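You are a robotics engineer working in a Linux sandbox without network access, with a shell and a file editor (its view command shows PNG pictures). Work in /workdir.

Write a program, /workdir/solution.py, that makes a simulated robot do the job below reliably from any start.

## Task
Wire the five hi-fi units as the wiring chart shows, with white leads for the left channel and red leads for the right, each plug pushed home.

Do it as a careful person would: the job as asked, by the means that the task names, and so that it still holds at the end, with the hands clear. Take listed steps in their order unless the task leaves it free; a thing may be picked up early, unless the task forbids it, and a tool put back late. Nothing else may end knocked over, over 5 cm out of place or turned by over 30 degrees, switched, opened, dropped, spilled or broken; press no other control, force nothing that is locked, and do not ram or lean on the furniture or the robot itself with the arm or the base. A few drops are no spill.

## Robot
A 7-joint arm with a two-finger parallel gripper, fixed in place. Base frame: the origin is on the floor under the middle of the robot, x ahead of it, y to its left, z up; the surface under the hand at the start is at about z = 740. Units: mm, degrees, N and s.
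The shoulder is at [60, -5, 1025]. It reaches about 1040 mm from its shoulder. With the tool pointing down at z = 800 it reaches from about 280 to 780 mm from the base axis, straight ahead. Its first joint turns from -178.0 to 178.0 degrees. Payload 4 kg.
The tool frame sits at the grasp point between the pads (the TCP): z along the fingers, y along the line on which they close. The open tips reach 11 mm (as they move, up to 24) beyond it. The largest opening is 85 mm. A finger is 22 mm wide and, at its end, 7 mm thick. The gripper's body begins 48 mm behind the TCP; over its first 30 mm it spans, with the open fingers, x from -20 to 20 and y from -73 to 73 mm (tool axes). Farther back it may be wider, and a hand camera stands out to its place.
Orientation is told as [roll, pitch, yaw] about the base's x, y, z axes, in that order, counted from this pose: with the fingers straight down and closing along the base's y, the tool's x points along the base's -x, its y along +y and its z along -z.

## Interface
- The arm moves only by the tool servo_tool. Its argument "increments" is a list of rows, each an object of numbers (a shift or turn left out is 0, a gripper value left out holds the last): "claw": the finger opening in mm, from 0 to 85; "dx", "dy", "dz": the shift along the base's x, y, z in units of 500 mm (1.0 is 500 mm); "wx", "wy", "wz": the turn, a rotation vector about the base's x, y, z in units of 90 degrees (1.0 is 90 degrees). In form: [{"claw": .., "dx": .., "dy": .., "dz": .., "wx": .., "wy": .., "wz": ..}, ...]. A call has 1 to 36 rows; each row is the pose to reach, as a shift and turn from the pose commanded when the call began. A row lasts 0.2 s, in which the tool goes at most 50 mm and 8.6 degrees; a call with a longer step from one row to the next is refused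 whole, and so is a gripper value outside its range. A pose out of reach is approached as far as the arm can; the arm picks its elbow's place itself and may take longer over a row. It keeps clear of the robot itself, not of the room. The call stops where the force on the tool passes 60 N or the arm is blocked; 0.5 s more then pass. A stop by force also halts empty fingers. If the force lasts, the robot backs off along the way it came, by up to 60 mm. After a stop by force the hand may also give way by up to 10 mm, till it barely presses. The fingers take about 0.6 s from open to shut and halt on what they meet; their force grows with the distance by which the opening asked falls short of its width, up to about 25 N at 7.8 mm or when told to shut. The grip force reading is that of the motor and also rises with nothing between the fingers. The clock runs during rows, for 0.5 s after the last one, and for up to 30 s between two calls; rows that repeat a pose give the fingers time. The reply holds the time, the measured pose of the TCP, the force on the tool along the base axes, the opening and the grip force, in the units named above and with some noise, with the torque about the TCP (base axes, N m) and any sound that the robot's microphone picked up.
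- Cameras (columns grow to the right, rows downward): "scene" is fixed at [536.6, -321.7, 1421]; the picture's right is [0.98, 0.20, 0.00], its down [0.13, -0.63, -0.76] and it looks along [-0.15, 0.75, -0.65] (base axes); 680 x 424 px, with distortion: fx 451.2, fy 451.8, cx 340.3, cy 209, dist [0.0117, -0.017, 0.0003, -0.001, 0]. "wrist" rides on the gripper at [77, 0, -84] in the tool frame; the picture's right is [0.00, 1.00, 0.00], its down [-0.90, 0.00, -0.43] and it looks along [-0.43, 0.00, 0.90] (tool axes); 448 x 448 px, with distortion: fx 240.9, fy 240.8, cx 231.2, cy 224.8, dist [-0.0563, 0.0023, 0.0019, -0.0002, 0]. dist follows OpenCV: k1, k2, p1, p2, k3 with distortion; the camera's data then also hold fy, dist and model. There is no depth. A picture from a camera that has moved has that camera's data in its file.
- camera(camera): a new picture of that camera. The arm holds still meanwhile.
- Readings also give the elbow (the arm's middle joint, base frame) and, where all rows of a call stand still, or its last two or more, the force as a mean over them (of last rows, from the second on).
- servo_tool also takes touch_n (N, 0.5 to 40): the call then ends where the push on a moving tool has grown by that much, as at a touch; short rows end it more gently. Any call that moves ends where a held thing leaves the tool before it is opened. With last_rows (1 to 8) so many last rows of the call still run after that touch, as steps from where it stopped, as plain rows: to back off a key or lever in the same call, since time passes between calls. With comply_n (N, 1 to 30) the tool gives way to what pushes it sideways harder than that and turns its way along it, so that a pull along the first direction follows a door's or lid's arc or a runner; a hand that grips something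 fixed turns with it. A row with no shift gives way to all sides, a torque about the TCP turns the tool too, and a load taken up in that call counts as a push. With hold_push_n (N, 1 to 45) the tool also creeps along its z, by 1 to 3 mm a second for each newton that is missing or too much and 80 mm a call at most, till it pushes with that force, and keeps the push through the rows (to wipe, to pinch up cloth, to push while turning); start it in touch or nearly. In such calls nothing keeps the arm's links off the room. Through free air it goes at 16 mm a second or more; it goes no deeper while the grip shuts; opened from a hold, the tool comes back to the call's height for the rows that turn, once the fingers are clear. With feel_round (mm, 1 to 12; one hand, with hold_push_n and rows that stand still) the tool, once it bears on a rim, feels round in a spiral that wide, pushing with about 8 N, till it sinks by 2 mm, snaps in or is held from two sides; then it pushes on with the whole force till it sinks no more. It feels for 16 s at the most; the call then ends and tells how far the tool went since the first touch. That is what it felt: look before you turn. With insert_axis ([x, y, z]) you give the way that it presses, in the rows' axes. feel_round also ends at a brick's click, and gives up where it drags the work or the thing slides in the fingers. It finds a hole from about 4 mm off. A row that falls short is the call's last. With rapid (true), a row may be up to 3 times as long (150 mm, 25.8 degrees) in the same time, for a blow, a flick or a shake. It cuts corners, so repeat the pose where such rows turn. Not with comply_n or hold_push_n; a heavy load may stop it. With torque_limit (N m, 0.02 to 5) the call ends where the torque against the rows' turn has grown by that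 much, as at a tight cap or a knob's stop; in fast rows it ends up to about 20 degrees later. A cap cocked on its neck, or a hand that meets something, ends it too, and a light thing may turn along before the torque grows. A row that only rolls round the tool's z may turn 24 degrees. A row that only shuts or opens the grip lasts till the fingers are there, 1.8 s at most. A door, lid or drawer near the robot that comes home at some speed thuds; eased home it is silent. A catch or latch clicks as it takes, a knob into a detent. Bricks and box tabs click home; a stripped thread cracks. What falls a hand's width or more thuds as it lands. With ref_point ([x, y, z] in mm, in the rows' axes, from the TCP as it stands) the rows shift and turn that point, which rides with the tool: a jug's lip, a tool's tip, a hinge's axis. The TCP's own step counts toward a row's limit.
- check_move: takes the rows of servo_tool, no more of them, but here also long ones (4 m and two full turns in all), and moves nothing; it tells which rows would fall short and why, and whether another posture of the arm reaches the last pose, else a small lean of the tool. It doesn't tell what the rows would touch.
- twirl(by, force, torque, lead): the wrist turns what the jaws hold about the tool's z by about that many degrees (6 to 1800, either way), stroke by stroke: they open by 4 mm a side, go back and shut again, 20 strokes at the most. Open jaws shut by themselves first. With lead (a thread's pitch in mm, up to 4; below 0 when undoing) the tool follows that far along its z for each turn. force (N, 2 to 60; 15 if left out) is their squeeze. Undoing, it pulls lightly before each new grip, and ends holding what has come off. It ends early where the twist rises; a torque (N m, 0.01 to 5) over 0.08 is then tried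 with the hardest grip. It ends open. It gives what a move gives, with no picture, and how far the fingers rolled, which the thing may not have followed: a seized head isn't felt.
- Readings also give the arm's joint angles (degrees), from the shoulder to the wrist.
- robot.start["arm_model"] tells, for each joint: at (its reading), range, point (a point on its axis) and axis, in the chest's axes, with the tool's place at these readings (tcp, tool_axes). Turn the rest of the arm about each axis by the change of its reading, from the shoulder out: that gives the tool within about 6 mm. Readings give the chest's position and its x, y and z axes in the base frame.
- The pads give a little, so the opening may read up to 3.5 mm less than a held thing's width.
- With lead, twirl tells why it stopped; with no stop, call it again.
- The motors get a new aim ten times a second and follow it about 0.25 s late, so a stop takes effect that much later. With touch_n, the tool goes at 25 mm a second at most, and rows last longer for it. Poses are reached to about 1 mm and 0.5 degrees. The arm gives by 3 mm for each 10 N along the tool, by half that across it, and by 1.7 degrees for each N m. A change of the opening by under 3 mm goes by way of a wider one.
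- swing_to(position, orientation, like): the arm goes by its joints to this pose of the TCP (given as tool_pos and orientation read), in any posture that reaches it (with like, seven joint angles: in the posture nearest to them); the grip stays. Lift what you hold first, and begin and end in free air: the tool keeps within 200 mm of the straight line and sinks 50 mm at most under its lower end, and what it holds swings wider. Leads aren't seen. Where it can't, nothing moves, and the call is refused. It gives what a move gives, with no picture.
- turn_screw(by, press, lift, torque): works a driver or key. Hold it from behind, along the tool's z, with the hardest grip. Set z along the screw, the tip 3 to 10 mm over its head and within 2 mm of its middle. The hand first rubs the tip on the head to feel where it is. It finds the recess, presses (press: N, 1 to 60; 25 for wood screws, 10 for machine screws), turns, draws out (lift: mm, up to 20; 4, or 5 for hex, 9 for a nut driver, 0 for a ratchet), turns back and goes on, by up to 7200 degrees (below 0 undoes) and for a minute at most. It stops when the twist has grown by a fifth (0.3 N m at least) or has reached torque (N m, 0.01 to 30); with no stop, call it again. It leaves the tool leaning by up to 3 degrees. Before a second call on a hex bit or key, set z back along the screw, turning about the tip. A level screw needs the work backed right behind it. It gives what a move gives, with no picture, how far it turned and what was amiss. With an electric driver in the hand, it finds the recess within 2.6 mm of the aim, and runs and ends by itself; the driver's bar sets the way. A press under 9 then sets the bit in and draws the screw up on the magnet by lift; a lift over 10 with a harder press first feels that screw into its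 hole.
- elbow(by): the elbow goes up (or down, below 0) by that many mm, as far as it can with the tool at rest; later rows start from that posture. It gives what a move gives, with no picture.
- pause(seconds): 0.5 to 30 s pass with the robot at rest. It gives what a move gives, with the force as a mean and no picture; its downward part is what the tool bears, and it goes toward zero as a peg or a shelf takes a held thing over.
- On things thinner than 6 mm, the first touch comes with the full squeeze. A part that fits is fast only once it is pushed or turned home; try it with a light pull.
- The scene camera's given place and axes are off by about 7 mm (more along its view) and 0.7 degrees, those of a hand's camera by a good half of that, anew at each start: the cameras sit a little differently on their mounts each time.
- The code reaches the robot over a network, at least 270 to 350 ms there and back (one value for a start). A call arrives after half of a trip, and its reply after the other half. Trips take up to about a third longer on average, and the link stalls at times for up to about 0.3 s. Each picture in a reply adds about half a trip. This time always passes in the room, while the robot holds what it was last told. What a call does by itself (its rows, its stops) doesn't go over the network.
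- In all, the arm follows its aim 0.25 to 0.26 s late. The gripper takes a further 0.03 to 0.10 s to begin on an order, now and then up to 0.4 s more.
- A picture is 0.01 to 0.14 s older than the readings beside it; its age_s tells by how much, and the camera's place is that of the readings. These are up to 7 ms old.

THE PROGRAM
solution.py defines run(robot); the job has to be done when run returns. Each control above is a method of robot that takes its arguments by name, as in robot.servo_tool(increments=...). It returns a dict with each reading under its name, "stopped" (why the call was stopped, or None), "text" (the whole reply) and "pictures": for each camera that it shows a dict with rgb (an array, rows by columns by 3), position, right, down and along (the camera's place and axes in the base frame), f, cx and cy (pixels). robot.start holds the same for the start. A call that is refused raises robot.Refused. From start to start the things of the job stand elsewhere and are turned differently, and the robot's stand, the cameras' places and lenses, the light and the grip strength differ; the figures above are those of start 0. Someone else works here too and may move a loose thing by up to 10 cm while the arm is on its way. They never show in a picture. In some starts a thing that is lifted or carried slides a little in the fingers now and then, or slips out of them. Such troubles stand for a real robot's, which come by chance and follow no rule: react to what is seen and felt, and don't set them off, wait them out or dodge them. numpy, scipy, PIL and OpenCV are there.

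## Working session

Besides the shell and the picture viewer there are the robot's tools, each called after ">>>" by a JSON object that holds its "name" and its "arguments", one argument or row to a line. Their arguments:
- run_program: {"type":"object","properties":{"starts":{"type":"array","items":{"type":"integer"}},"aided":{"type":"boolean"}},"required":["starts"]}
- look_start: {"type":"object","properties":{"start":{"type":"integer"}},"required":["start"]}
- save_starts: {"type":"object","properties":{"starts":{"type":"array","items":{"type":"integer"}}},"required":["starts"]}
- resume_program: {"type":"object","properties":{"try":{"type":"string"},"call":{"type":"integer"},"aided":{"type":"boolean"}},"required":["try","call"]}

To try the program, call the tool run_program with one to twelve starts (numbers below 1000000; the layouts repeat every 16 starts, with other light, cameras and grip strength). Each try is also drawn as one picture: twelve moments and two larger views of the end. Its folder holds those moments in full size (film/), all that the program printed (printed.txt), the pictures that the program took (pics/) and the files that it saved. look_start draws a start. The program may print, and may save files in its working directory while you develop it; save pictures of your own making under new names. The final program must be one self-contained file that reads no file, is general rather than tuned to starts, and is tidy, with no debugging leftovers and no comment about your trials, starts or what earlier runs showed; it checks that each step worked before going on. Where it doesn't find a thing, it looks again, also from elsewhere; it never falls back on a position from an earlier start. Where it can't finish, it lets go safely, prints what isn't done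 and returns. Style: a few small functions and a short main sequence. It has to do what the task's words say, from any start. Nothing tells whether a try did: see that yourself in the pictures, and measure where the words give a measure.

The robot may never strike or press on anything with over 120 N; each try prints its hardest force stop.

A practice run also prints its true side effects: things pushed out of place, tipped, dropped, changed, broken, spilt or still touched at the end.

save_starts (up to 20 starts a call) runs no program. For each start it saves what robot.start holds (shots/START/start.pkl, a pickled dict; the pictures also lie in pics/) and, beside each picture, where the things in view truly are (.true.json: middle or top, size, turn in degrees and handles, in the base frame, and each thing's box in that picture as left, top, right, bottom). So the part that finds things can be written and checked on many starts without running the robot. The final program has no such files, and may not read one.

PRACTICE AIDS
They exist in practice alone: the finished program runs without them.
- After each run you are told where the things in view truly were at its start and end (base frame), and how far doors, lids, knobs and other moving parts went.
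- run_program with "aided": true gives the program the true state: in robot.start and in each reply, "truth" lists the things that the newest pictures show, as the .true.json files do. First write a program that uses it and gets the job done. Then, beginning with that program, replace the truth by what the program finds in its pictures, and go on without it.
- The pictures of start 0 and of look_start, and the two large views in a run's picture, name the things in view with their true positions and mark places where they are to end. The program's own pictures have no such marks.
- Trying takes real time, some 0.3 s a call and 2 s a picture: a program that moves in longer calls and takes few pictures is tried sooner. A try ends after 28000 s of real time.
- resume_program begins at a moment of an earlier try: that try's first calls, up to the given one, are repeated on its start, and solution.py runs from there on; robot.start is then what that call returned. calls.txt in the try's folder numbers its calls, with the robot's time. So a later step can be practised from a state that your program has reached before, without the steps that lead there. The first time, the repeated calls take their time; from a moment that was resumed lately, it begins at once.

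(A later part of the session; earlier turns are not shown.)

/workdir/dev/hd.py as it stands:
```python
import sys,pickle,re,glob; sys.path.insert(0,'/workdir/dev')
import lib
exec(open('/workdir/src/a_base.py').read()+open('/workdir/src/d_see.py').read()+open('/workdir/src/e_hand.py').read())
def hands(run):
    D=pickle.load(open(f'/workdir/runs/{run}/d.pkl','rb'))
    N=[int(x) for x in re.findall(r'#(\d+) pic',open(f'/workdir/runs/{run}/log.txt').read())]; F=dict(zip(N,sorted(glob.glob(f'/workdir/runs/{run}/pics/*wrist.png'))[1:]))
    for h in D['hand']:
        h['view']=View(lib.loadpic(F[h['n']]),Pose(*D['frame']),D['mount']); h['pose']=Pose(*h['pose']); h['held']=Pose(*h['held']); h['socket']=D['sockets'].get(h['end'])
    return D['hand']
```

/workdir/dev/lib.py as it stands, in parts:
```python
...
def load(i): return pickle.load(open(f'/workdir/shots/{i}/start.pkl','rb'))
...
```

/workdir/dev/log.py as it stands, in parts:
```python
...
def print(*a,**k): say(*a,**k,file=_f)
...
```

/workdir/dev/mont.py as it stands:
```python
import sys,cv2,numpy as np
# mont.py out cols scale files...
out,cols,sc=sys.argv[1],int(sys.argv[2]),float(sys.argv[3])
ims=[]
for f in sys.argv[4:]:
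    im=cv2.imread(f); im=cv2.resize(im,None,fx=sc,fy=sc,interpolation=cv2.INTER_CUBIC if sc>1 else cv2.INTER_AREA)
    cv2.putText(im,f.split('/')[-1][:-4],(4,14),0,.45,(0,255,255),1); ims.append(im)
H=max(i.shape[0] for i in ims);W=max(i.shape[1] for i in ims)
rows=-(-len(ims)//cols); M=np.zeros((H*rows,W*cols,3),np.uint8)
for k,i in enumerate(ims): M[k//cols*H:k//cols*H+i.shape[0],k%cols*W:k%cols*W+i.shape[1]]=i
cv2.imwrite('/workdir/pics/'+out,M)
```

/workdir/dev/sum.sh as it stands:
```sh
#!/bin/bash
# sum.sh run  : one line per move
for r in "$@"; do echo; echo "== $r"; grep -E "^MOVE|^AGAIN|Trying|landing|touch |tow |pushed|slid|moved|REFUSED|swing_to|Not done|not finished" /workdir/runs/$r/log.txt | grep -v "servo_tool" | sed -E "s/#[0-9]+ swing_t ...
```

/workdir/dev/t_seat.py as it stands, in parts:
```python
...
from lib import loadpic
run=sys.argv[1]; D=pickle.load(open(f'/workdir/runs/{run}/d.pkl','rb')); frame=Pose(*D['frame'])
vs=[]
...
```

```bash
cd /workdir; ls runs | tail -5; dev/sum.sh 013_start7 013_start2
```

```text
012_start1
013_start10
013_start2
013_start7
013_start9

== 013_start7
 SWING 
 0 t 61.4 white [-119 139] -5 0.86 strOUT 197 landing [0 0 0 23] pin 0.0 touch 0.2 slid [-0.5 -0.1 0.4] pushed [-17.6 0.8 -0.5] True Trying again: the arm was stopped on its way moved white [-122 98] [-113 90] -40 0.84 moved white [-119 139] [-111 89] -39 0.88 
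 1 t 119.6 white [-111 89] -39 0.88 selIN 1 106 landing [0.17 -34 0 23 ] pin 0.063 touch -0.0 slid [1 -0.1 0.4] pushed [-16.2 0.5 -0.4] True Trying again: the arm was stopped on its way moved white [-113 90] [1 119] 1 0.8 moved white [-111 89] [0 89] -5 0.77 
 2 t 181.3 red [-126 60] -14 0.85 strOUT 167 landing [0 0 0 23] pin 0.0 touch 0.1 slid [-0.2 -0.1 0 ] pushed [-17.8 0.2 -1.1] True moved red [-131 23] [-122 24] -54 0.87 
 3 t 222.7 red [-122 24] -54 0.87 selIN 1 76 landing [-0 0 0 23] pin 0.171 touch 0.1 slid [0.8 -0.1 0.4] pushed [-17.5 0.6 -0.4] True Trying again: the arm was stopped on its way moved red [-122 24] [-1 56] -6 0.7 
 4 t 278.9 red [-1 56] -6 0.7 selIN 1 76 tow 0.48 [-74 88 743] -5 [-213 58 743] touch 0.0 
 5 t 311.9 red [-1 57] -6 0.68 selIN 1 76 tow 0.66 [-96 91 743] -1 [-233 58 743] touch 0.2 
 6 t 342.2 red [-2 57] -6 0.68 selIN 1 76 tow 0.9 [-151 90 743] 2 [-288 60 743] touch 0.5 
 7 t 374.2 red [-2 57] -6 0.7 selIN 1 76 tow 0.81 [-128 94 743] 8 [-268 59 743] touch 0.2 
 8 t 404.3 red [-2 57] -6 0.69 selIN 1 76 tow 0.96 [-173 95 743] -4 [-300 60 743] touch 0.3 
 9 t 434.7 red [-79 225] 3 0.87 tunOUT 259 landing [0 0 0 23] pin 0.0 touch -0.0 slid [0.8 0 1.5] pushed [-16 0.5 -0.7] True Trying again: the arm was stopped on its way moved red [-79 225] [-1 261] -3 0.65 
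 10 t 486.8 red [-67 183] -12 0.74 selIN 2 16 landing [0.38 -70 12 23 ] pin 0.389 touch 0.3 slid [0 -0.2 -0.4] pushed [-18.1 0.1 -1.6] True Trying again: the arm was stopped on its way moved red [-67 183] [-1 19] -5 0.7 
 11 t 550.3 white [-81 -219] -3 0.94 equOUT -257 landing [0 0 0 23] pin 0.001 touch -0.0 slid [-0.2 -1 -0.4] pushed [-18.3 0.4 -1.6] True moved white [-79 -179] [-70 -174] 21 0.88 moved red [-165 -294] [-1 -10] -8 0.7 
 12 t 591.8 white [-70 -174] 21 0.88 booIN -106 landing [2.0e-02 -3.0e+00 -2.0e+00 2.3e+01] pin 0.0 touch 0.2 slid [1 0.1 -0.4] pushed [-17.3 0.4 -0.9] True Trying again: the arm was stopped on its way moved white [-70 -174] [0 -119] -2 0.83 
 13 t 646.1 white [0 -119] -2 0.83 booIN -106 tow 0.59 [-179 -207 743] -39 [-300 -118 743] touch 0.5 
 14 t 680.0 white [0 -119] -3 0.83 booIN -106 tow 0.6 [-190 -177 743] 82 [-300 -117 743] touch 0.4 
 15 t 713.8 white [1 -119] -3 0.84 booIN -106 tow 1.43 [-59 -22 743] -4 [-300 -117 743] touch 0.2 moved white [-82 -63] [1 -89] 3 0.75 moved white [-86 -23] [0 191] -2 0.8 
 16 t 755.3 white [-0 -118] 0 0.85 booIN -106 tow 1.0 [-131 -129 743] 24 [-263 -118 743] touch 0.5 
 17 t 785.1 white [0 -120] -1 0.83 booIN -106 tow 1.27 [-170 -149 743] 38 [-300 -119 743] touch 3.5 Trying again: the fingers came down on something 
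 18 t 822.4 red [-69 -109] -3 0.87 selOUT -44 landing [1.0e-02 3.0e+00 0.0e+00 2.3e+01] pin 0.182 touch 0.2 slid [1 0 0] pushed [-20.4 0.3 -1.1] False slid [-0.2 0.1 2.2] pushed [-20.7 0.4 -0.1] False slid [-0.2 -0.1 0.4] pushed [-20.6 0.4 -3.4] False slid [0 -0.2 0.4] pushed [-20.8 0.2 1.6] False slid [0 0.1 1.1] pushed [-20.8 -2 -0.5] False slid [0 0 0.4] pushed [-20.6 2.6 -0.4] False Trying again: the plug did not go in The wiring is not finished: the arm was stopped on its way 
== 013_start2
 SWING 
 0 t 64.4 white [-124 136] 3 0.81 strOUT 199 landing [-0 0 0 23] pin 0.001 touch 0.1 slid [0.2 -0.1 0 ] pushed [-16.9 0.4 -1 ] True moved white [-121 95] [-111 93] -30 0.86 
 1 t 110.6 white [-111 93] -30 0.86 selIN 1 108 landing [0 0 0 23] pin 0.231 touch 0.2 slid [2 0.1 0.4] pushed [-15.7 0.2 -0.3] True Trying again: the arm was stopped on its way moved white [-111 93] [0 91] -3 0.82 moved red [-76 59] [-77 40] -6 0.81 
 2 t 162.9 white [0 91] -3 0.82 selIN 1 108 tow 1.45 [-51 103 743] -30 [-183 92 743] touch 37.3 Trying again: the fingers came down on something 
 3 t 209.3 white [-1 92] -3 0.81 selIN 1 108 tow 0.64 [-90 124 743] -9 [-228 93 743] touch 5.5 Trying again: the fingers came down on something 
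 4 t 249.8 white [-1 92] -5 0.82 selIN 1 108 tow 0.68 [-132 121 743] -7 [-268 94 743] touch 0.4 
 5 t 283.2 white [-1 92] -4 0.81 selIN 1 108 tow 1.02 [-112 122 743] 1 [-248 94 743] touch 0.5 
 6 t 313.5 white [-2 92] -5 0.79 selIN 1 108 tow 1.48 [-197 166 743] 55 [-300 96 743] touch 0.5 
 7 t 345.1 red [-77 40] -6 0.79 strOUT 169 landing [0.21 -23 1 23 ] pin 0.006 touch 0.1 slid [0 0 0.4] pushed [-17.3 -0.2 -0.6] True moved red [-75 18] [-64 17] -36 0.74 
 8 t 385.1 red [-64 17] -36 0.74 selIN 1 78 landing [0 0 0 23] pin 0.002 touch 0.1 slid [0.2 0.1 0 ] pushed [-17.3 0.2 -0.7] True 
 9 t 423.2 red [-73 187] 9 0.59 selIN 2 18 landing [0.76 21 1 23 ] pin 0.367 touch 0.1 Trying again: the arm was stopped on its way moved red [-73 187] [-101 64] -38 0.75 moved red [-86 227] [-110 216] 35 0.91 
 10 t 476.9 red [-110 216] 35 0.91 tunOUT 261 landing [0.04 -7 0 23 ] pin 0.0 touch 0.2 slid [1.5 0 0.4] pushed [-16.4 0.1 -0.7] True Trying again: the arm was stopped on its way moved red [-110 216] [-1 264] -3 0.65 
 11 t 528.5 red [-107 60] -45 0.8 selIN 2 18 tow 0.2 [-183 156 743] -50 [-300 75 743] touch 0.3 moved red [-107 60] [-162 93] -54 0.79 
 12 t 564.8 red [-162 93] -54 0.79 selIN 2 18 landing [0.2 46 0 23 ] pin 0.037 touch 0.1 Trying again: the fingers do not hold the right thing moved red [-162 93] [-173 125] -59 0.78 
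 13 t 609.0 red [-173 125] -59 0.78 selIN 2 18 landing [0.78 33 -7 23 ] pin 0.014 touch 0.2 Trying again: the fingers do not hold the right thing moved red [-173 125] [-184 140] -51 0.75 
 14 t 655.6 red [-184 140] -51 0.75 selIN 2 18 tow 0.12 [-214 177 743] -45 [-248 146 743] touch 0.4 moved red [-184 140] [-201 138] -39 0.84 
 15 t 688.5 white [-92 -209] -3 0.91 equOUT -255 landing [0 0 0 23] pin 0.0 touch -0.1 slid [0 0 0.4] pushed [-17.3 0.3 -0.6] True moved white [-90 -169] [-79 -163] 29 0.9 
 16 t 723.5 white [-79 -163] 29 0.9 booIN -104 landing [-0 0 0 23] pin 0.0 touch -0.0 slid [0.2 -0.1 0 ] pushed [-17.3 0.4 -0.6] True Trying again: the arm was stopped on its way moved white [-79 -163] [0 -116] -3 0.84 
 17 t 772.9 white [0 -116] -3 0.84 booIN -104 tow 0.06 [-43 -119 743] 5 [-173 -116 743] touch 37.3 Trying again: the fingers came down on something 
 18 t 815.3 white [-1 -116] -3 0.81 booIN -104 tow 0.38 [-63 -119 743] 19 [-193 -116 743] touch 22.3 Trying again: the fingers came down on something 
 19 t 859.5 white [-1 -116] -3 0.84 booIN -104 tow 1.92 [-86 -150 743] 61 [-233 -115 743] touch 0.4 Trying again: the fingers do not hold the right thing 
 20 t 900.6 white [-1 -116] -3 0.82 booIN -104 tow 0.28 [-163 -145 743] 31 [-298 -114 743] touch 0.4 moved red [-92 -126] [-91 -125] -3 0.55 
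 21 t 933.3 white [-0 -117] -2 0.83 booIN -104 tow 0.47 [-178 -204 743] -32 [-300 -116 743] touch 0.5 
 22 t 965.0 red [-88 -87] -9 0.85 selOUT -42 landing [-0 0 0 23] pin 0.0 touch -0.0 slid [1 -0.2 0.4] pushed [-16.1 0.1 -0.6] True Trying again: the arm was stopped on its way moved white [-110 -14] [-1 -87] 5 0.77 moved red [-88 -87] [-1 -47] -2 0.67 
 23 t 1015.0 white [-110 -54] 0 0.87 selOUT -12 landing [0 -2 0 23] pin 0.0 touch 0.1 slid [-0.8 0 -0.4] pushed [-17.4 0.3 -0.7] True Trying again: the arm was stopped on its way moved white [-110 -54] [-44 1] -19 0.86 moved red [-85 -129] [-77 -133] -34 0.64 
 24 t 1069.4 red [-77 -133] -34 0.64 equIN -225 landing [0.17 34 0 23 ] pin 0.0 touch 0.1 slid [1.2 0.1 0.4] pushed [-16.2 0.2 -0.3] True Trying again: the arm was stopped on its way moved red [-77 -133] [-1 -223] 1 0.72 
 25 t 1127.3 white [-47 5] 9 0.85 selOUT -12 landing [0.18 -38 0 23 ] pin 0.013 touch -0.0 slid [1 0 0.4] pushed [-56 1.6 6.5] False slid [0.2 0.5 7.9] pushed [-54 -0.7 5.5] False slid [7.5 -7.1 10.9] pushed [-40 -0 -0.6] False slid [-5.5 7.9 -2.2] pushed [-48.3 0.9 5.2] False slid [1.5 -0.5 9.8] pushed [-47.1 -0.5 2.5] False slid [0 0.5 3.8] pushed [-51 2.3 1.3] False Trying again: the plug did not go in moved white [-47 5] [-1 -13] 0 0.85 
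 26 t 1201.8 red [-143 -248] -14 0.82 booIN -134 landing [0 0 0 23] pin 0.001 touch 0.2 slid [0.8 -0.1 0 ] pushed [-16.4 0.2 -0.7] True moved red [-150 -288] [-141 -287] -54 0.82 
 27 t 1241.7 red [-141 -287] -54 0.82 equOUT -285 landing [0 0 0 23] pin 0.004 touch 0.3 slid [0.5 -0.4 -0.8] pushed [-17.6 0.2 -0.8] True Trying again: the arm was stopped on its way moved red [-141 -287] [-1 -252] -6 0.7 
 28 t 1295.3 red [-1 -252] -6 0.7 equOUT -285 tow 0.88 [-115 -262 743] -26 [-248 -250 743] touch 0.2 
 29 t 1327.2 red [-1 -253] -6 0.69 equOUT -285 tow 0.86 [-138 -252 743] -24 [-273 -250 743] touch 0.2 
 30 t 1356.8 red [-1 -252] -6 0.69 equOUT -285 tow 0.91 [-161 -242 743] -26 [-298 -249 743] touch 0.2 
 31 t 1387.6 red [-1 -252] -6 0.69 equOUT -285 tow 0.96 [-183 -232 743] -40 [-300 -249 743] touch 0.5 
 32 t 1417.8 red [-1 -252] -6 0.68 equOUT -285 tow 1.25 [-192 -214 743] -81 [-300 -249 743] touch 3.3 Trying again: the fingers came down on something 
 33 t 1454.5 white [-1 -86] 3 0.74 equIN -195 tow 0.97 [-127 -126 743] 23 [-263 -88 743] touch 0.4 
 34 t 1485.5 white [-0 -87] 4 0.73 equIN -195 tow 1.15 [-194 -100 743] -70 [-300 -90 743] touch 0.2 
 35 t 1516.7 white [-1 -87] 6 0.74 equIN -195 tow 0.97 [-146 -132 743] 22 [-283 -90 743] touch 0.4 
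 36 t 1545.2 white [-1 -87] 6 0.73 equIN -195 tow 1.33 [-190 -166 743] 80 [-300 -91 743] touch 0.3 
 37 t 1576.9 white [-147 282] -10 0.89 selIN 2 48 landing [0 0 0 23] pin 0.0 touch 0.1 slid [-0.2 -0.2 0.4] pushed [-17.3 0.3 -0.7] True moved white [-140 322] [-138 303] 68 0.93 
 38 t 1613.2 white [-138 303] 68 0.93 tunOUT 291 landing [0 0 0 23] pin 0.0 touch 0.3 slid [0.5 -0.2 0.4] pushed [-17.1 0.2 -1.1] True moved red [-198 140] [-137 184] -9 0.86 
 39 t 1651.4 red [-2 -48] -2 0.69 selOUT -42 tow 0.16 [-44 -50 743] 11 [-173 -47 743] touch 33.6 Trying again: the fingers came down on something 
 40 t 1692.5 red [-3 -47] -3 0.65 selOUT -42 tow 0.52 [-170 -108 743] 45 [-300 -46 743] touch 0.2 
 41 t 1726.7 red [-2 -48] -3 0.68 selOUT -42 tow 0.59 [-185 -131 743] -85 [-300 -46 743] touch 0.4 
 42 t 1760.8 red [-1 -48] -3 0.67 selOUT -42 tow 0.76 [-115 -73 743] 14 [-248 -47 743] touch 4.3 Trying again: the fingers came down on something 
 43 t 1797.5 red [-2 -251] -8 0.7 equOUT -285 tow 1.77 [-54 -249 743] 14 [-183 -250 743] touch 32.5 Trying again: the fingers came down on something 
 44 t 1840.4 red [-2 -251] -6 0.69 equOUT -285 tow 1.91 [-184 -187 743] 45 [-300 -247 743] touch 4.4 Trying again: the fingers came down on something Not done: booster IN white, selector OUT white, equaliser IN white, selector IN 1 white, equaliser O 
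```

```bash
cd /workdir; grep -h -B2 "Trying again: the arm was stopped\|not finished" runs/013_start*/log.txt | grep servo | sed -E 's/ q \[[^]]*\]//' | cut -c1-260 | head -50; grep -B12 -m1 "Trying again: the arm" runs/013_start7/log.txt | cut -c1-330
```

```text
  #172 servo_tool t=329 [427.0, 448.4, 861.2] [0.1, -9.4, 45.0] F [0.4, -0.6, 0.0] gap 23.4 
  #406 servo_tool t=700 [528.1, 337.6, 864.8] [-0.3, -11.3, 45.1] F [0.2, 0.1, -0.4] gap 23.5 
  #489 servo_tool t=837 [399.8, 302.7, 862.9] [0.7, -14.0, 45.6] F [18.0, 23.8, -20.2] gap 22.1 
  #491 servo_tool t=839 [308.9, 427.3, 944.8] [-0.8, 2.0, 44.8] F [-0.7, 0.6, 0.3] gap 84.4 
  #70 servo_tool t=142 [569.0, -94.7, 864.5] [-0.2, -9.7, 0.2] F [0.2, -0.6, -0.6] gap 23.4 
  #252 servo_tool t=445 [467.7, -27.8, 779.4] [-0.1, -10.1, 15.0] F [0.0, 0.3, -0.4] gap 13.6 
  #253 servo_tool t=448 [515.5, -166.8, 817.4] [1.1, -9.8, 1.6] F [2.7, 25.5, -6.6] gap 14.1 
  #289 servo_tool t=507 [560.4, 58.7, 863.4] [0.1, -9.7, 0.0] F [0.9, 0.5, -0.5] gap 24.8 
  #439 servo_tool t=752 [568.1, -305.9, 862.9] [0.1, -10.0, 0.0] F [0.6, -0.9, -0.4] gap 23.7 
  #595 servo_tool t=993 [568.0, -245.4, 864.3] [-0.2, -9.7, 0.2] F [0.0, 0.2, 0.1] gap 24.5 
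  #629 servo_tool t=1046 [568.4, -214.7, 863.4] [0.2, -10.5, -0.1] F [0.2, 0.1, 0.4] gap 24.3 
  #664 servo_tool t=1105 [564.4, -427.7, 863.7] [0.5, -9.9, 0.0] F [-0.1, 0.2, 0.5] gap 24.2 
  #764 servo_tool t=1272 [567.9, -487.8, 863.7] [-0.1, -10.8, 0.0] F [0.6, -0.6, -0.5] gap 23.7 
  #49 servo_tool t=98 [520.8, -3.9, 863.6] [-0.2, -9.8, 0.0] F [-0.1, -0.5, 0.4] gap 24.2 
  #85 servo_tool t=157 [514.9, -97.5, 863.7] [0.0, -9.8, 0.2] F [-0.8, 0.6, 1.0] gap 23.7 
  #140 servo_tool t=255 [517.7, -127.0, 863.4] [-0.3, -9.7, 0.1] F [0.5, -0.5, 0.0] gap 24.4 
  #264 servo_tool t=464 [520.1, 57.9, 862.6] [0.0, -8.3, 0.1] F [0.4, -0.6, 0.2] gap 24.1 
  #300 servo_tool t=527 [502.8, -187.3, 863.1] [0.1, -10.7, -0.1] F [-0.5, -0.1, -0.4] gap 23.6 
  #355 servo_tool t=623 [512.5, -306.4, 864.3] [-0.2, -10.3, -0.1] F [0.8, -0.1, 0.0] gap 23.4 
  #508 servo_tool t=886 [397.4, -258.5, 862.9] [-0.8, -9.1, 0.7] F [31.7, -14.1, -28.2] gap 24.9 
  #510 servo_tool t=888 [421.5, -434.8, 948.8] [0.0, 1.4, -0.6] F [0.4, -0.9, -0.5] gap 85.2 
  #170 servo_tool t=328 [294.8, -570.1, 863.9] [0.2, -10.1, -44.9] F [1.4, 0.8, 0.1] gap 23.5 
  #561 servo_tool t=1038 [127.2, -744.0, 863.0] [0.0, -17.9, -45.3] F [-0.6, -0.5, -0.2] gap 23.4 
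   landing [ 0.  0.  0. 23.] pin 0.0
  #42 servo_tool t=79 [406.2, -61.4, 801.2] [0.2, -10.0, -5.0] F [-0.3, -1.2, 0.0] gap 23.1 q [-35, 31, -32, 132, -123, -18, -49] 
  #43 servo_tool t=83 [419.2, -64.0, 765.6] [0.1, -10.0, -5.1] F [0.2, 0.5, 0.3] gap 23.1 q [-25, 35, -18, 131, -113, -10, -60] stopped in row 14: the force on the tool changed by as much as was asked; the commanded pose now lies on the row's line, as far along as the tool got
   touch 0.2 [ 0.8 -1.1  0. ]
  #44 servo_tool t=84 [419.3, -64.1, 765.9] [0.1, -10.1, -5.1] F [0.1, -0.13, 0.56] gap 13.8 q [-25, 35, -18, 131, -113, -10, -59] 
  #45 servo_tool t=87 [466.1, -0.8, 822.0] [-0.1, -10.0, 0.1] F [-0.4, -0.7, -0.4] gap 13.8 q [-29, 34, -40, 121, -130, -29, -46] 
  #46 pic
   slid [-0.5 -0.1  0.4] [66, 57, 18]
  #47 servo_tool t=92 [509.3, -3.6, 793.3] [0.2, -9.7, 0.2] F [-0.4, 1.0, 0.0] gap 13.8 q [-26, 41, -37, 114, -128, -30, -46] stopped in row 17: the force on the tool changed by as much as was asked; the commanded pose now lies on the row's line, as far along as the tool got
  #48 servo_tool t=96 [522.5, -3.1, 793.2] [0.0, -8.9, -0.1] F [-16.1, 1.8, 5.0] gap 13.8 q [-26, 42, -38, 110, -130, -33, -44] heard: snap
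   pushed [-17.6   0.8  -0.5] True
  #49 servo_tool t=98 [520.8, -3.9, 863.6] [-0.2, -9.8, 0.0] F [-0.1, -0.5, 0.4] gap 24.2 q [-31, 36, -46, 108, -138, -42, -37] 
Trying again: the arm was stopped on its way.
```

```bash
cd /workdir; dev/sum.sh 013_start9 013_start10 | cut -c1-330; python3 dev/mont.py m.png 2 1.0 runs/013_start10/s0{0,2,4,5,6,7,8,9}.jpg
```

```text
== 013_start9
 SWING 
 0 t 63.4 red [-57 51] -12 0.71 strOUT 162 landing [-0 0 0 23] pin 0.0 touch 0.1 slid [0.5 0.1 0 ] pushed [-17.5 -0.7 -0.8] True moved white [30 381] [30 381] -12 0.0 
 1 t 110.1 red [-61 16] -35 0.77 selIN 1 70 landing [0 0 0 23] pin 0.003 touch 0.2 slid [0 0.1 0 ] pushed [-17.8 -0.6 -0.8] True moved white [30 381] [30 381] -12 0.0 moved white [19 341] [21 340] -17 0.52 
 2 t 148.0 white [-86 -212] -1 0.89 equOUT -263 landing [0 0 0 23] pin 0.0 touch 0.2 slid [-1 0.2 0 ] pushed [-17.9 -0.4 -0.3] True moved white [-79 -178] [-71 -174] 19 0.89 moved white [30 381] [30 381] -12 0.0 
 3 t 183.6 white [-71 -174] 19 0.89 booIN -111 landing [0 0 0 23] pin 0.0 touch -0.0 slid [0 0 0.4] pushed [-17.5 -0.5 -0.6] True moved white [30 381] [30 381] -12 0.0 
 4 t 220.6 white [-91 -71] 0 0.81 equIN -203 landing [0 0 0 23] pin 0.0 touch -0.0 slid [-0.5 0 0.4] pushed [-16.9 -0.6 -0.8] True moved white [30 381] [30 381] -12 0.0 moved white [19 342] [19 341] -17 0.54 
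 5 t 258.5 white [-87 -36] 36 0.86 selOUT -20 landing [0 0 0 23] pin 0.006 touch 0.1 slid [0 0.1 -0.8] pushed [-17.6 -0.5 -0.4] True moved white [30 381] [30 381] -12 0.0 
 6 t 295.1 red [-97 -105] 0 0.89 selOUT -50 landing [2.0e-02 -7.0e+00 1.0e+00 2.3e+01] pin 0.101 touch 0.2 slid [0.2 0.1 0 ] pushed [-16.5 -0.2 -1.1] True Trying again: the arm was stopped on its way moved red [-97 -105] [-3 -54] -4 0.68 
 7 t 350.6 red [-35 240] -21 0.76 tunOUT 253 landing [-0 0 0 23] pin 0.0 touch 0.1 slid [0.2 0.1 -0.4] pushed [-17 -0.6 -0.5] True moved white [31 381] [31 381] -14 0.0 
 8 t 394.2 red [-54 201] -10 0.81 selIN 2 10 landing [0 0 0 23] pin 0.0 touch 0.1 slid [0.5 -0.2 0 ] pushed [-17 -0.3 -0.5] True moved white [31 381] [31 381] -14 0.0 moved white [20 341] [19 342] -15 0.5 
 9 t 437.9 red [-95 -152] -34 0.72 equIN -233 landing [0.17 33 0 23 ] pin 0.006 touch 0.1 slid [1 0 -0.4] pushed [-18.3 -0.7 -0.6] True moved white [31 381] [31 381] -14 0.0 moved white [19 342] [20 341] -17 0.44 
 10 t 477.3 red [-2 -54] -3 0.77 selOUT -50 tow 0.01 [-50 -56 743] 10 [-178 -54 743] touch 0.3 moved white [31 381] [31 381] -14 0.0 
 11 t 506.8 red [-2 -55] -3 0.72 selOUT -50 tow 0.04 [-74 -63 743] 13 [-203 -54 743] touch 0.6 moved white [31 381] [31 381] -14 0.0 
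 12 t 537.2 red [-2 -55] -3 0.72 selOUT -50 tow 0.12 [-144 -89 743] 30 [-278 -54 743] touch 0.6 moved white [31 381] [31 381] -14 0.0 
 13 t 574.1 red [-2 -55] -2 0.69 selOUT -50 tow 0.26 [-127 -78 743] 21 [-258 -54 743] touch 3.9 Trying again: the fingers came down on something moved white [20 342] [20 341] -15 0.55 
 14 t 612.2 red [-2 -55] -3 0.64 selOUT -50 tow 0.38 [-93 -70 743] 17 [-223 -54 743] touch 0.3 moved white [30 381] [30 381] -12 0.0 
 15 t 644.8 red [-2 -55] -3 0.7 selOUT -50 tow 0.26 [-169 -104 743] 48 [-300 -53 743] touch 0.4 moved white [30 381] [30 381] -12 0.0 moved white [19 342] [19 341] -17 0.53 
 16 t 676.1 white [-101 139] 0 0.75 strOUT 192 landing [0.16 20 -3 23 ] pin 0.001 touch 0.2 slid [0.2 -0.1 -0.4] pushed [-17.7 -0.6 -0.8] True moved white [-100 99] [-65 83] -14 0.59 moved white [30 381] [30 381] -12 0.0 
 17 t 716.4 white [-65 83] -14 0.59 selIN 1 100 landing [0.41 -45 2 23 ] pin 0.437 touch 0.1 slid [0.2 0 0.4] pushed [-17.5 -0.6 -0.6] True moved white [30 381] [30 381] -12 0.0 
 18 t 760.1 white [19 341] -17 0.6 tunOUT 283 Trying again: there is no room to take hold of the cable moved white [19 341] [19 341] -17 0.51 
 19 t 787.7 white [19 341] -17 0.51 tunOUT 283 tow 1.2 [-165 366 743] 90 [-300 226 743] touch 0.2 moved white [30 381] [-137 343] 21 0.7 moved white [19 341] [-126 250] 15 0.8 
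 20 t 832.9 white [-126 250] 15 0.8 selIN 2 40 tow -0.03 [-168 237 743] 19 [-243 248 743] touch 0.4 moved white [-137 343] [-161 333] 0 0.75 moved white [-126 250] [-186 252] -9 0.94 
 21 t 866.1 white [-186 252] -9 0.94 selIN 2 40 landing [0 0 0 23] pin 0.0 touch -0.0 slid [2.5 0.2 6 ] pushed [-44.2 -0.5 0.7] False slid [-2.2 -1.4 -4.9] pushed [-16.7 -0.7 -1.7] True moved white [-161 333] [-163 293] 72 0.88 
 22 t 923.4 white [-163 293] 72 0.88 tunOUT 283 landing [0 0 0 23] pin 0.0 touch 0.1 slid [-0.2 0 -0.8] pushed [-17.8 -0.6 -0.6] True 
 23 t 965.8 red [-112 -302] -9 0.87 booIN -141 landing [-0 0 0 23] pin 0.004 touch 0.2 slid [-0.2 0.2 -0.4] pushed [-17.9 -0.6 -0.6] True moved red [-122 -339] [-116 -333] -57 0.85 
 24 t 1004.4 red [-116 -333] -57 0.85 equOUT -292 landing [0 0 0 23] pin 0.007 touch 0.1 slid [1.2 0.4 0.4] pushed [-17.4 -0.7 -0 ] True Trying again: the arm was stopped on its way moved red [-116 -333] [-2 -298] -3 0.74 
 25 t 1061.5 red [-2 -298] -3 0.74 equOUT -292 tow 0.02 [-45 -295 743] -7 [-173 -287 743] SWING REFUSED it found no way there; nothing moved SWING SWING Trying again: a pose is out of reach SWING 
 26 t 1157.5 red [-1 -298] -5 0.69 equOUT -292 tow 0.06 [-68 -289 743] -19 [-198 -286 743] touch 0.3 
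 27 t 1192.9 red [-1 -298] 0 0.78 equOUT -292 tow 0.07 [-86 -279 743] -29 [-218 -285 743] touch 0.5 
 28 t 1224.6 red [-2 -298] -2 0.76 equOUT -292 tow 0.08 [-117 -261 743] -17 [-253 -283 743] touch 0.3 
 29 t 1254.4 red [-2 -298] -1 0.74 equOUT -292 tow 0.1 [-140 -253 743] -18 [-278 -282 743] touch 0.3 
 30 t 1288.2 red [-2 -298] 0 0.73 equOUT -292 tow 0.11 [-160 -247 743] -24 [-298 -282 743] touch 0.6 
 31 t 1321.2 red [-2 -298] 0 0.75 equOUT -292 tow 0.14 [-181 -235 743] -34 [-300 -280 743] touch 0.3 
 32 t 1353.5 red [-2 -297] -3 0.73 equOUT -292 tow 0.64 [-194 -210 743] 75 [-300 -277 743] touch 3.9 Trying again: the fingers came down on something 
 33 t 1392.5 red [-3 -298] -2 0.74 equOUT -292 tow 1.0 [-46 -295 743] -10 [-173 -288 743] SWING SWING SWING SWING Trying again: a pose is out of reach SWING 
 34 t 1494.9 red [-3 -298] -2 0.77 equOUT -292 tow 1.06 [-179 -193 743] 42 [-300 -276 743] touch 4.1 Trying again: the fingers came down on something 
 35 t 1536.0 red [-2 -297] -3 0.72 equOUT -292 tow 1.07 [-86 -278 743] -30 [-218 -285 743] touch 0.6 
 36 t 1567.5 red [-2 -55] -1 0.71 selOUT -50 tow 1.02 [-49 -62 743] 16 [-178 -55 743] touch 34.6 Trying again: the fingers came down on something 
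 37 t 1612.6 red [-2 -55] -3 0.74 selOUT -50 tow 1.04 [-73 -67 743] 15 [-203 -54 743] touch 0.5 
 38 t 1646.0 red [-2 -55] -2 0.68 selOUT -50 tow 1.15 [-96 -74 743] 7 [-228 -54 743] touch 0.5 
 39 t 1679.0 red [-2 -55] -3 0.68 selOUT -50 tow 1.14 [-153 -89 743] 29 [-288 -53 743] touch 0.4 
 40 t 1715.4 red [-3 -54] -1 0.62 selOUT -50 tow 1.36 [-180 -124 743] 83 [-300 -54 743] touch 0.3 
 41 t 1747.7 red [-3 -55] 0 0.73 selOUT -50 tow 1.51 [-116 -82 743] 8 [-248 -55 743] touch 0.2 
 42 t 1779.8 red [-1 -298] 0 0.75 equOUT -292 tow 1.08 [-115 -259 743] -22 [-253 -283 743] touch 0.4 
 43 t 1811.9 red [-2 -298] -1 0.76 equOUT -292 tow 1.1 [-140 -253 743] -24 [-278 -282 743] touch 0.4 
 44 t 1844.1 red [-3 -297] -3 0.76 equOUT -292 tow 1.04 [-65 -288 743] -20 [-193 -286 743] touch 0.3 Not done: equaliser OUT red, selector OUT red 
== 013_start10
 SWING 
 0 t 62.2 white [-133 -210] 2 0.88 equOUT -255 landing [0 0 0 23] pin 0.0 touch -0.0 slid [-0.5 0.1 0 ] pushed [-17.5 -0.2 -0.7] True 
 1 t 107.6 white [-126 -170] 30 0.94 booIN -104 landing [-0 0 0 23] pin 0.12 touch 0.1 slid [0.2 -0.2 0 ] pushed [-17.3 0 -0.8] True 
 2 t 146.5 white [-108 -68] 0 0.91 equIN -195 landing [-0 0 0 23] pin 0.0 touch -0.0 slid [0 -0.1 -0.4] pushed [-17.4 0 -1 ] True 
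 3 t 182.3 white [-103 -32] 39 0.91 selOUT -12 landing [0 0 0 23] pin 0.0 touch 0.3 slid [-0.2 -0.1 -0.8] pushed [-17.8 -0 -0.5] True 
 4 t 218.4 red [-98 -98] -3 0.89 selOUT -42 landing [1.0e-02 -5.0e+00 0.0e+00 2.3e+01] pin 0.106 touch 0.2 slid [0 0.1 -0.4] pushed [-17.6 0.2 -0.8] True 
 5 t 259.2 red [-97 -144] -30 0.64 equIN -225 landing [2.0e-02 3.0e+00 -2.0e+00 2.3e+01] pin 0.003 touch 0.1 slid [0.5 0.1 0.4] pushed [-17.4 0.2 -0.9] True 
 6 t 299.5 red [-93 61] -6 0.85 strOUT 169 landing [0 0 0 23] pin 0.0 touch -0.0 slid [2.2 0.1 0.8] pushed [-15.6 0.1 0 ] True Trying again: the arm was stopped on its way moved white [-48 142] [-32 141] -15 0.84 moved red [-93 61] [-105 31] -40 0.83 moved red [-97 22] [-105 30] -41 0.93 
 7 t 351.9 red [-105 31] -40 0.83 strOUT 169 landing [0.17 34 0 23 ] pin 0.0 touch 0.4 slid [-2 -0.6 -0.4] pushed [-55.9 2.1 8 ] False slid [-0.5 0.2 0.4] pushed [-56.3 1.8 8.1] False slid [0 -0.1 0 ] pushed [-56.5 2.1 5.1] False slid [0.2 -0.1 0.4] pushed [-55.4 2.1 11 ] False slid [0.2 0.1 0 ] pushed [-55.2 -0.2 8.1] False sli
 8 t 421.2 red [-93 195] 171 0.68 strOUT 169 tow 1.15 [-41 188 743] 14 [-226 193 743] touch 31.2 Trying again: the fingers came down on something 
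 9 t 468.1 red [-93 195] 170 0.66 strOUT 169 landing [1.76 27 1 23 ] pin 0.229 touch 0.0 Trying again: the fingers do not hold the right thing moved red [-93 195] [-3 189] 6 0.69 
 10 t 516.6 red [-48 229] -16 0.76 tunOUT 261 landing [0 0 0 23] pin 0.0 touch -0.0 slid [0.8 0 0.8] pushed [-17.2 0.1 -0.9] True 
 11 t 554.0 red [-54 184] -12 0.81 selIN 2 18 landing [1.14 22 7 23 ] pin 0.15 touch 33.2 Trying again: the fingers came down on something 
 12 t 587.9 red [-54 184] -10 0.85 selIN 2 18 landing [2.55 1 3 23 ] pin 0.153 touch 27.2 Trying again: the fingers came down on something 
 13 t 625.9 red [-53 184] -9 0.85 selIN 2 18 tow 0.05 [-149 205 743] -19 [-231 187 743] touch 0.4 moved red [-53 184] [-115 180] -4 0.87 
 14 t 662.1 red [-115 180] -4 0.87 selIN 2 18 landing [0.2 -51 0 23 ] pin 0.18 touch 0.1 slid [2.5 -0.2 -1.1] pushed [-16.2 0.2 -0.9] True Trying again: the arm was stopped on its way moved white [-32 147] [-13 104] 69 0.84 moved white [-47 100] [-48 78] -12 0.85 moved red [-158 139] [-111 95] 36 0.88 moved red [-115 180] [-3 16
 15 t 724.2 red [-3 161] -5 0.7 selIN 2 18 tow 0.03 [-51 161 743] -6 [-178 161 743] touch 36.0 Trying again: the fingers came down on something 
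 16 t 770.5 red [-3 160] -5 0.69 selIN 2 18 tow 0.05 [-75 163 743] -1 [-203 161 743] touch 0.5 
 17 t 803.9 red [-111 95] 38 0.85 selIN 1 78 landing [0.25 54 0 23 ] pin 0.0 touch 0.1 slid [-17.2 -5 0.8] Trying again: the plug sits badly in the fingers The wiring is not finished: the arm was stopped on its way 
```

View /workdir/pics/m.png

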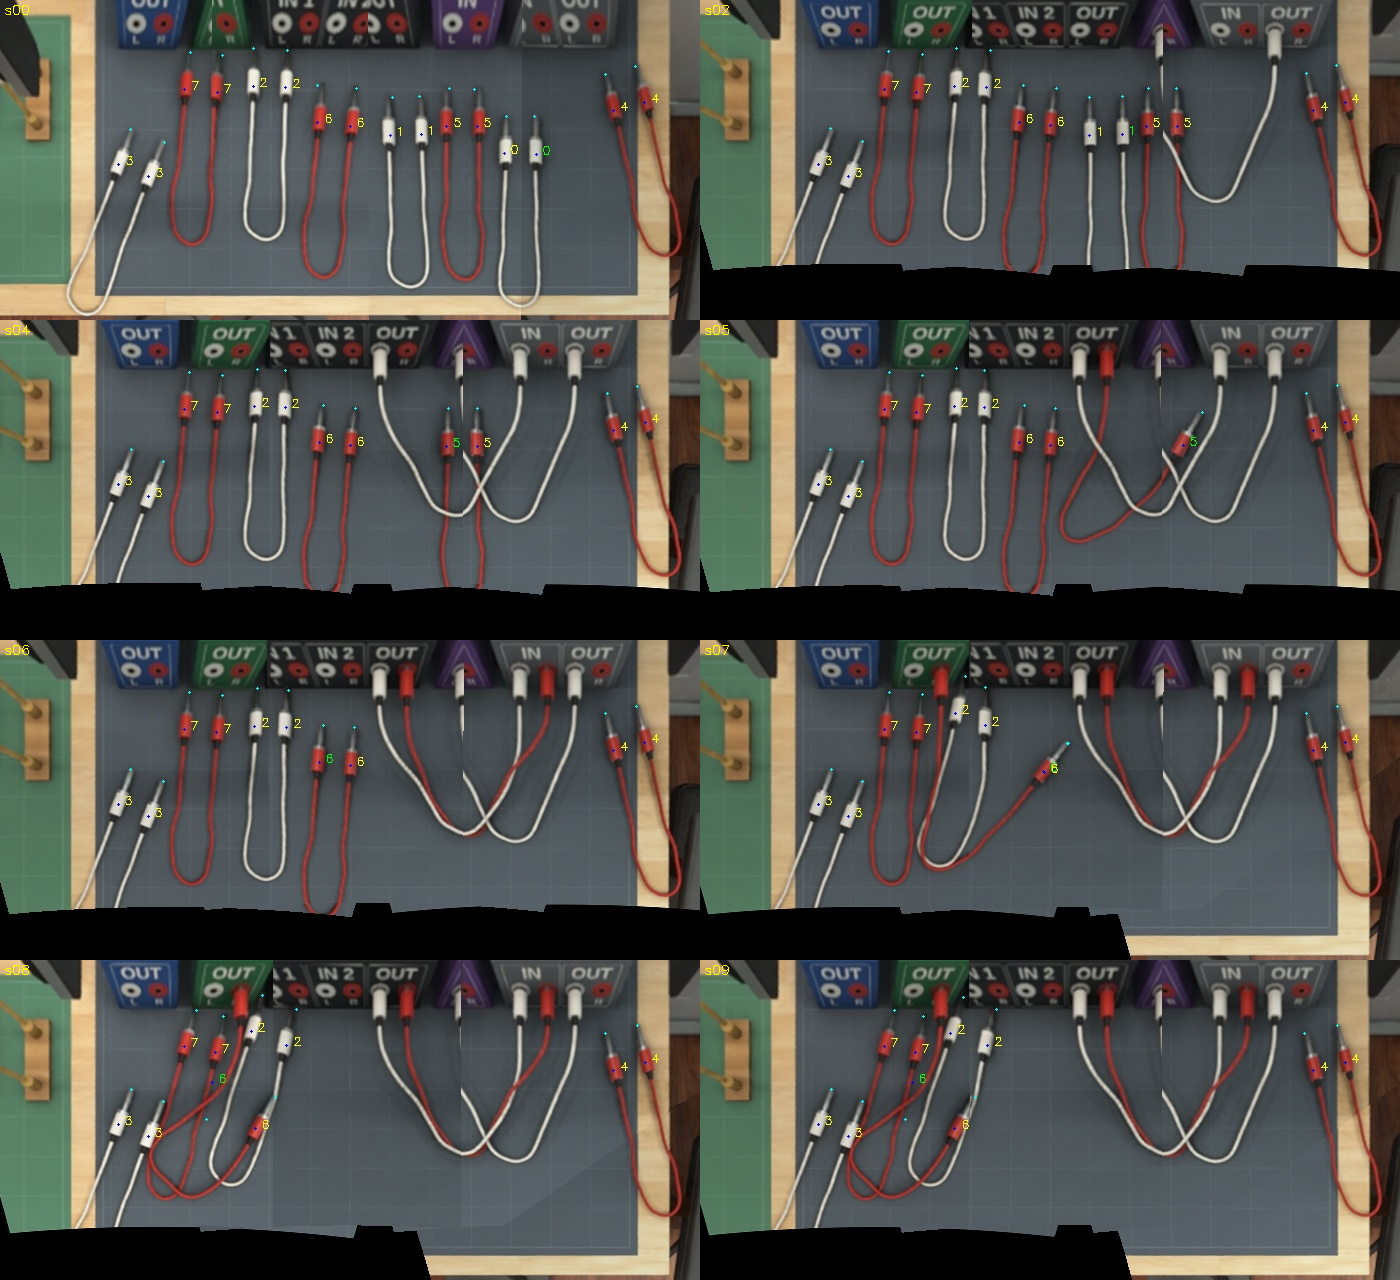

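```bash
cd /workdir; cat > dev/hand.py <<'E'
import sys,pickle,cv2,numpy as np,glob
# hand.py run:att[,att] ...   (crops of in-hand pictures)
ims=[]
for arg in sys.argv[1:]:
    run,atts=arg.split(':'); atts=[int(a) for a in atts.split(',') if a]
    D=pickle.load(open(f'/workdir/runs/{run}/d.pkl','rb')); cnt={}
    for h in D['hand']:
        if h['att'] in atts or not atts:
            cnt[h['att']]=cnt.get(h['att'],0)+1
            if cnt[h['att']]>3: continue
            im=cv2.imread(f"/workdir/runs/{run}/pics/{h['n']+D.get('off',0):03d}_wrist.png")
            if im is None: print('no pic',h['n']); continue
            im=cv2.resize(im[170:380,185:280],None,fx=2,fy=2,interpolation=cv2.INTER_CUBIC); im=(255*(im/255.)**.7).astype(np.uint8)
            cv2.putText(im,'%s/%d #%d g%.1f'%(run.split('start')[1],h['att'],h['n'],h['gap']),(2,12),0,.4,(0,255,255),1); ims.append(im)
ims=ims[:24]; C=min(8,len(ims)); ims+=[0*ims[0]]*(-len(ims)%C)
cv2.imwrite('/workdir/pics/m.png',np.vstack([np.hstack(ims[i:i+C]) for i in range(0,len(ims),C)]))
E
python3 dev/hand.py 013_start9:21,22 013_start7:18 013_start2:25,1 013_start10:17,14,6; cp pics/m.png pics/h.png; python3 dev/mont.py m.png 2 1.0 runs/013_start2/s{09,10,12,13}.jpg runs/013_start7/s{10,18}.jpg;  python3 dev/mont.py l.png 8 1.0 runs/013_start2/l{09,12,13,24}.png runs/013_start7/l{10,18}.png runs/013_start10/l{07,17}.png
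```

```text
no pic 484
no pic 516
no pic 487
no pic 490
no pic 493
no pic 67
no pic 696
no pic 700
no pic 169
no pic 485[ WARN:0@0.076] global loadsave.cpp:275 findDecoder imread_('/workdir/runs/013_start9/pics/484_wrist.png'): can't open/read file: check file path/integrity
[ WARN:0@0.076] global loadsave.cpp:275 findDecoder imread_('/workdir/runs/013_start9/pics/516_wrist.png'): can't open/read file: check file path/integrity
[ WARN:0@0.079] global loadsave.cpp:275 findDecoder imread_('/workdir/runs/013_start7/pics/487_wrist.png'): can't open/read file: check file path/integrity
[ WARN:0@0.079] global loadsave.cpp:275 findDecoder imread_('/workdir/runs/013_start7/pics/490_wrist.png'): can't open/read file: check file path/integrity
[ WARN:0@0.079] global loadsave.cpp:275 findDecoder imread_('/workdir/runs/013_start7/pics/493_wrist.png'): can't open/read file: check file path/integrity
[ WARN:0@0.085] global loadsave.cpp:275 findDecoder imread_('/workdir/runs/013_start2/pics/067_wrist.png'): can't open/read file: check file path/integrity
[ WARN:0@0.086] global loadsave.cpp:275 findDecoder imread_('/workdir/runs/013_start2/pics/696_wrist.png'): can't open/read file: check file path/integrity
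[ WARN:0@0.102] global loadsave.cpp:275 findDecoder imread_('/workdir/runs/013_start2/pics/700_wrist.png'): can't open/read file: check file path/integrity
[ WARN:0@0.105] global loadsave.cpp:275 findDecoder imread_('/workdir/runs/013_start10/pics/169_wrist.png'): can't open/read file: check file path/integrity
[ WARN:0@0.119] global loadsave.cpp:275 findDecoder imread_('/workdir/runs/013_start10/pics/485_wrist.png'): can't open/read file: check file path/integrity
```

View /workdir/pics/h.png

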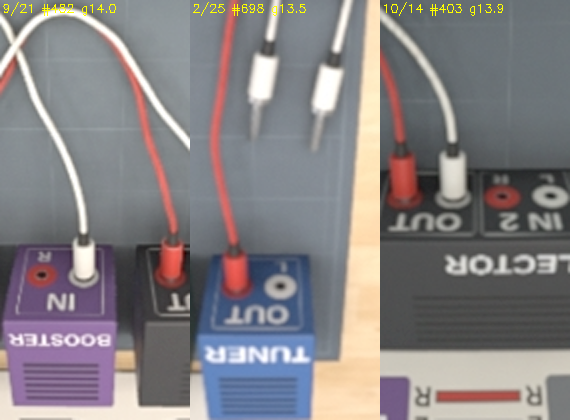

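View /workdir/pics/m.png

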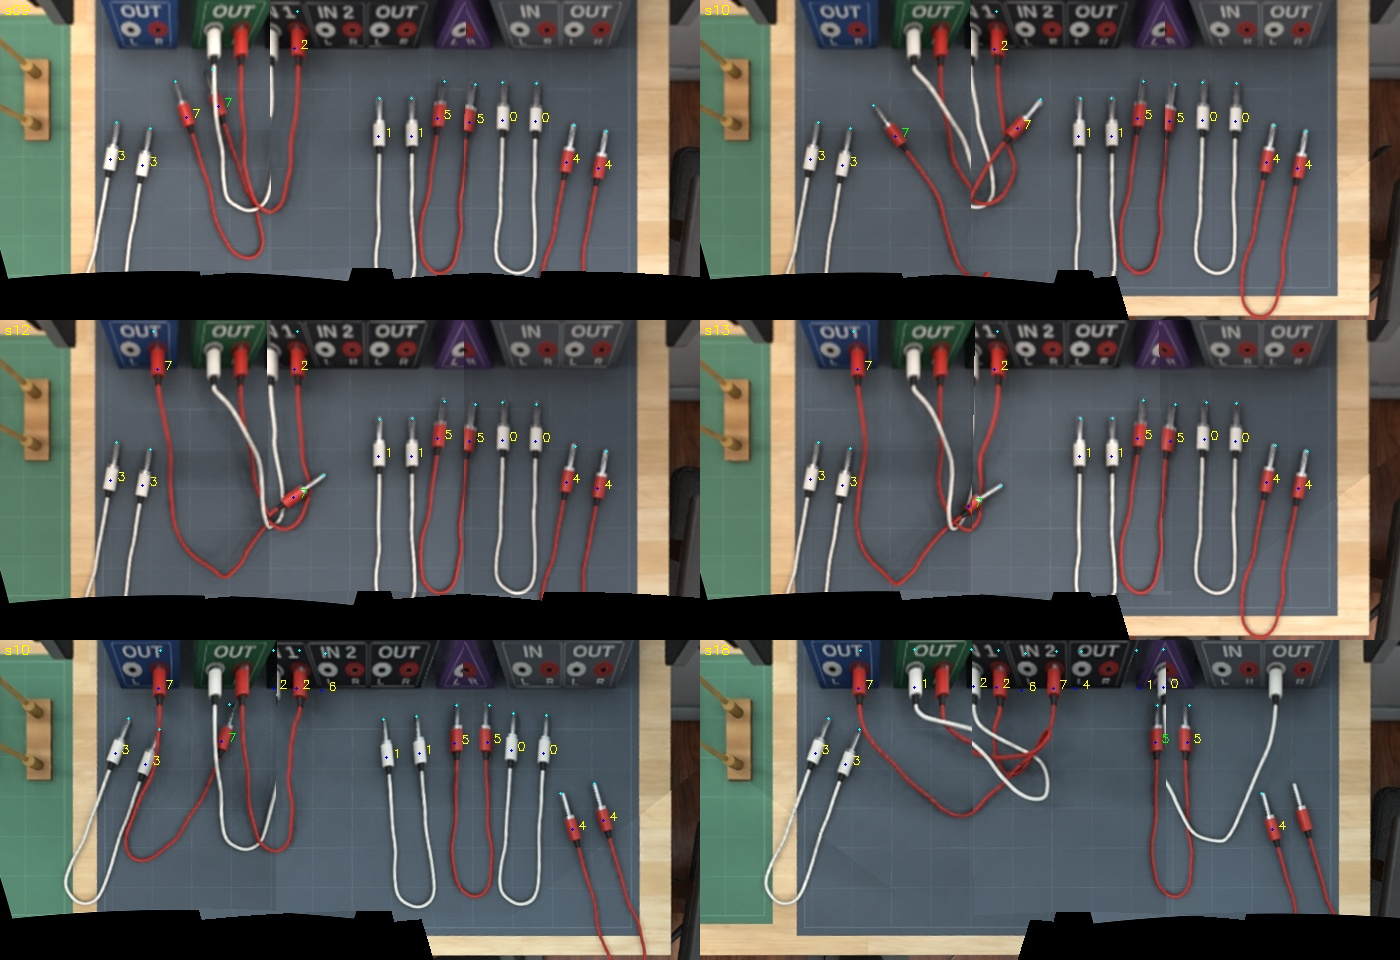

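View /workdir/pics/l.png

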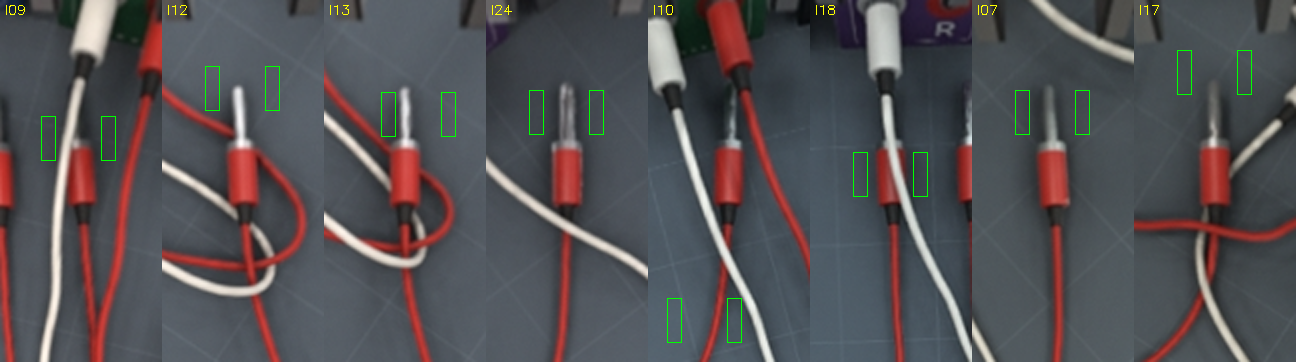

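```bash
cd /workdir; ls runs/013_start2/pics | grep wrist.png | head -14 | tr '\n' ' '; grep camera runs/013_start2/calls.txt | head -13 | cut -d' ' -f1 | tr '\n' ' '; grep -o "#[0-9]* pic" runs/013_start2/log.txt | head -13 | tr '\n' ' '
python3 - <<'E'
s=open('/workdir/dev/hand.py').read()
s=s.replace("cnt={}\n","cnt={}\n    import re; N=[int(x) for x in re.findall(r'#(\\d+) pic',open(f'/workdir/runs/{run}/log.txt').read())]; P=sorted(glob.glob(f'/workdir/runs/{run}/pics/*wrist.png'),key=lambda f:int(f.split('/')[-1].split('_')[0])); F=dict(zip(N,P[len(P)-len(N):]))\n")
s=s.replace('''f"/workdir/runs/{run}/pics/{h['n']+D.get('off',0):03d}_wrist.png"''',"F[h['n']]")
open('/workdir/dev/hand.py','w').write(s)
s=open('/workdir/dev/hd.py').read()
s=s.replace("F=dict(zip(N,sorted(glob.glob(f'/workdir/runs/{run}/pics/*wrist.png'))[1:]))","P=sorted(glob.glob(f'/workdir/runs/{run}/pics/*wrist.png'),key=lambda f:int(f.split('/')[-1].split('_')[0])); F=dict(zip(N,P[len(P)-len(N):]))").replace("h['socket']=D['sockets'].get(h['end'])","h['socket']=h.get('socket',D['sockets'].get(h['end']))")
open('/workdir/dev/hd.py','w').write(s)
E
python3 dev/hand.py 013_start9:21,22 013_start7:18 013_start2:25,1 013_start10:17,14,6
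```

```text
000_wrist.png 007_wrist.png 011_wrist.png 014_wrist.png 018_wrist.png 021_wrist.png 025_wrist.png 028_wrist.png 032_wrist.png 036_wrist.png 039_wrist.png 043_wrist.png 046_wrist.png 050_wrist.png 5 8 11 14 17 20 23 26 29 32 35 38 41 #5 pic #8 pic #11 pic #14 pic #17 pic #20 pic #23 pic #26 pic #29 pic #32 pic #35 pic #38 pic #41 pic 
```

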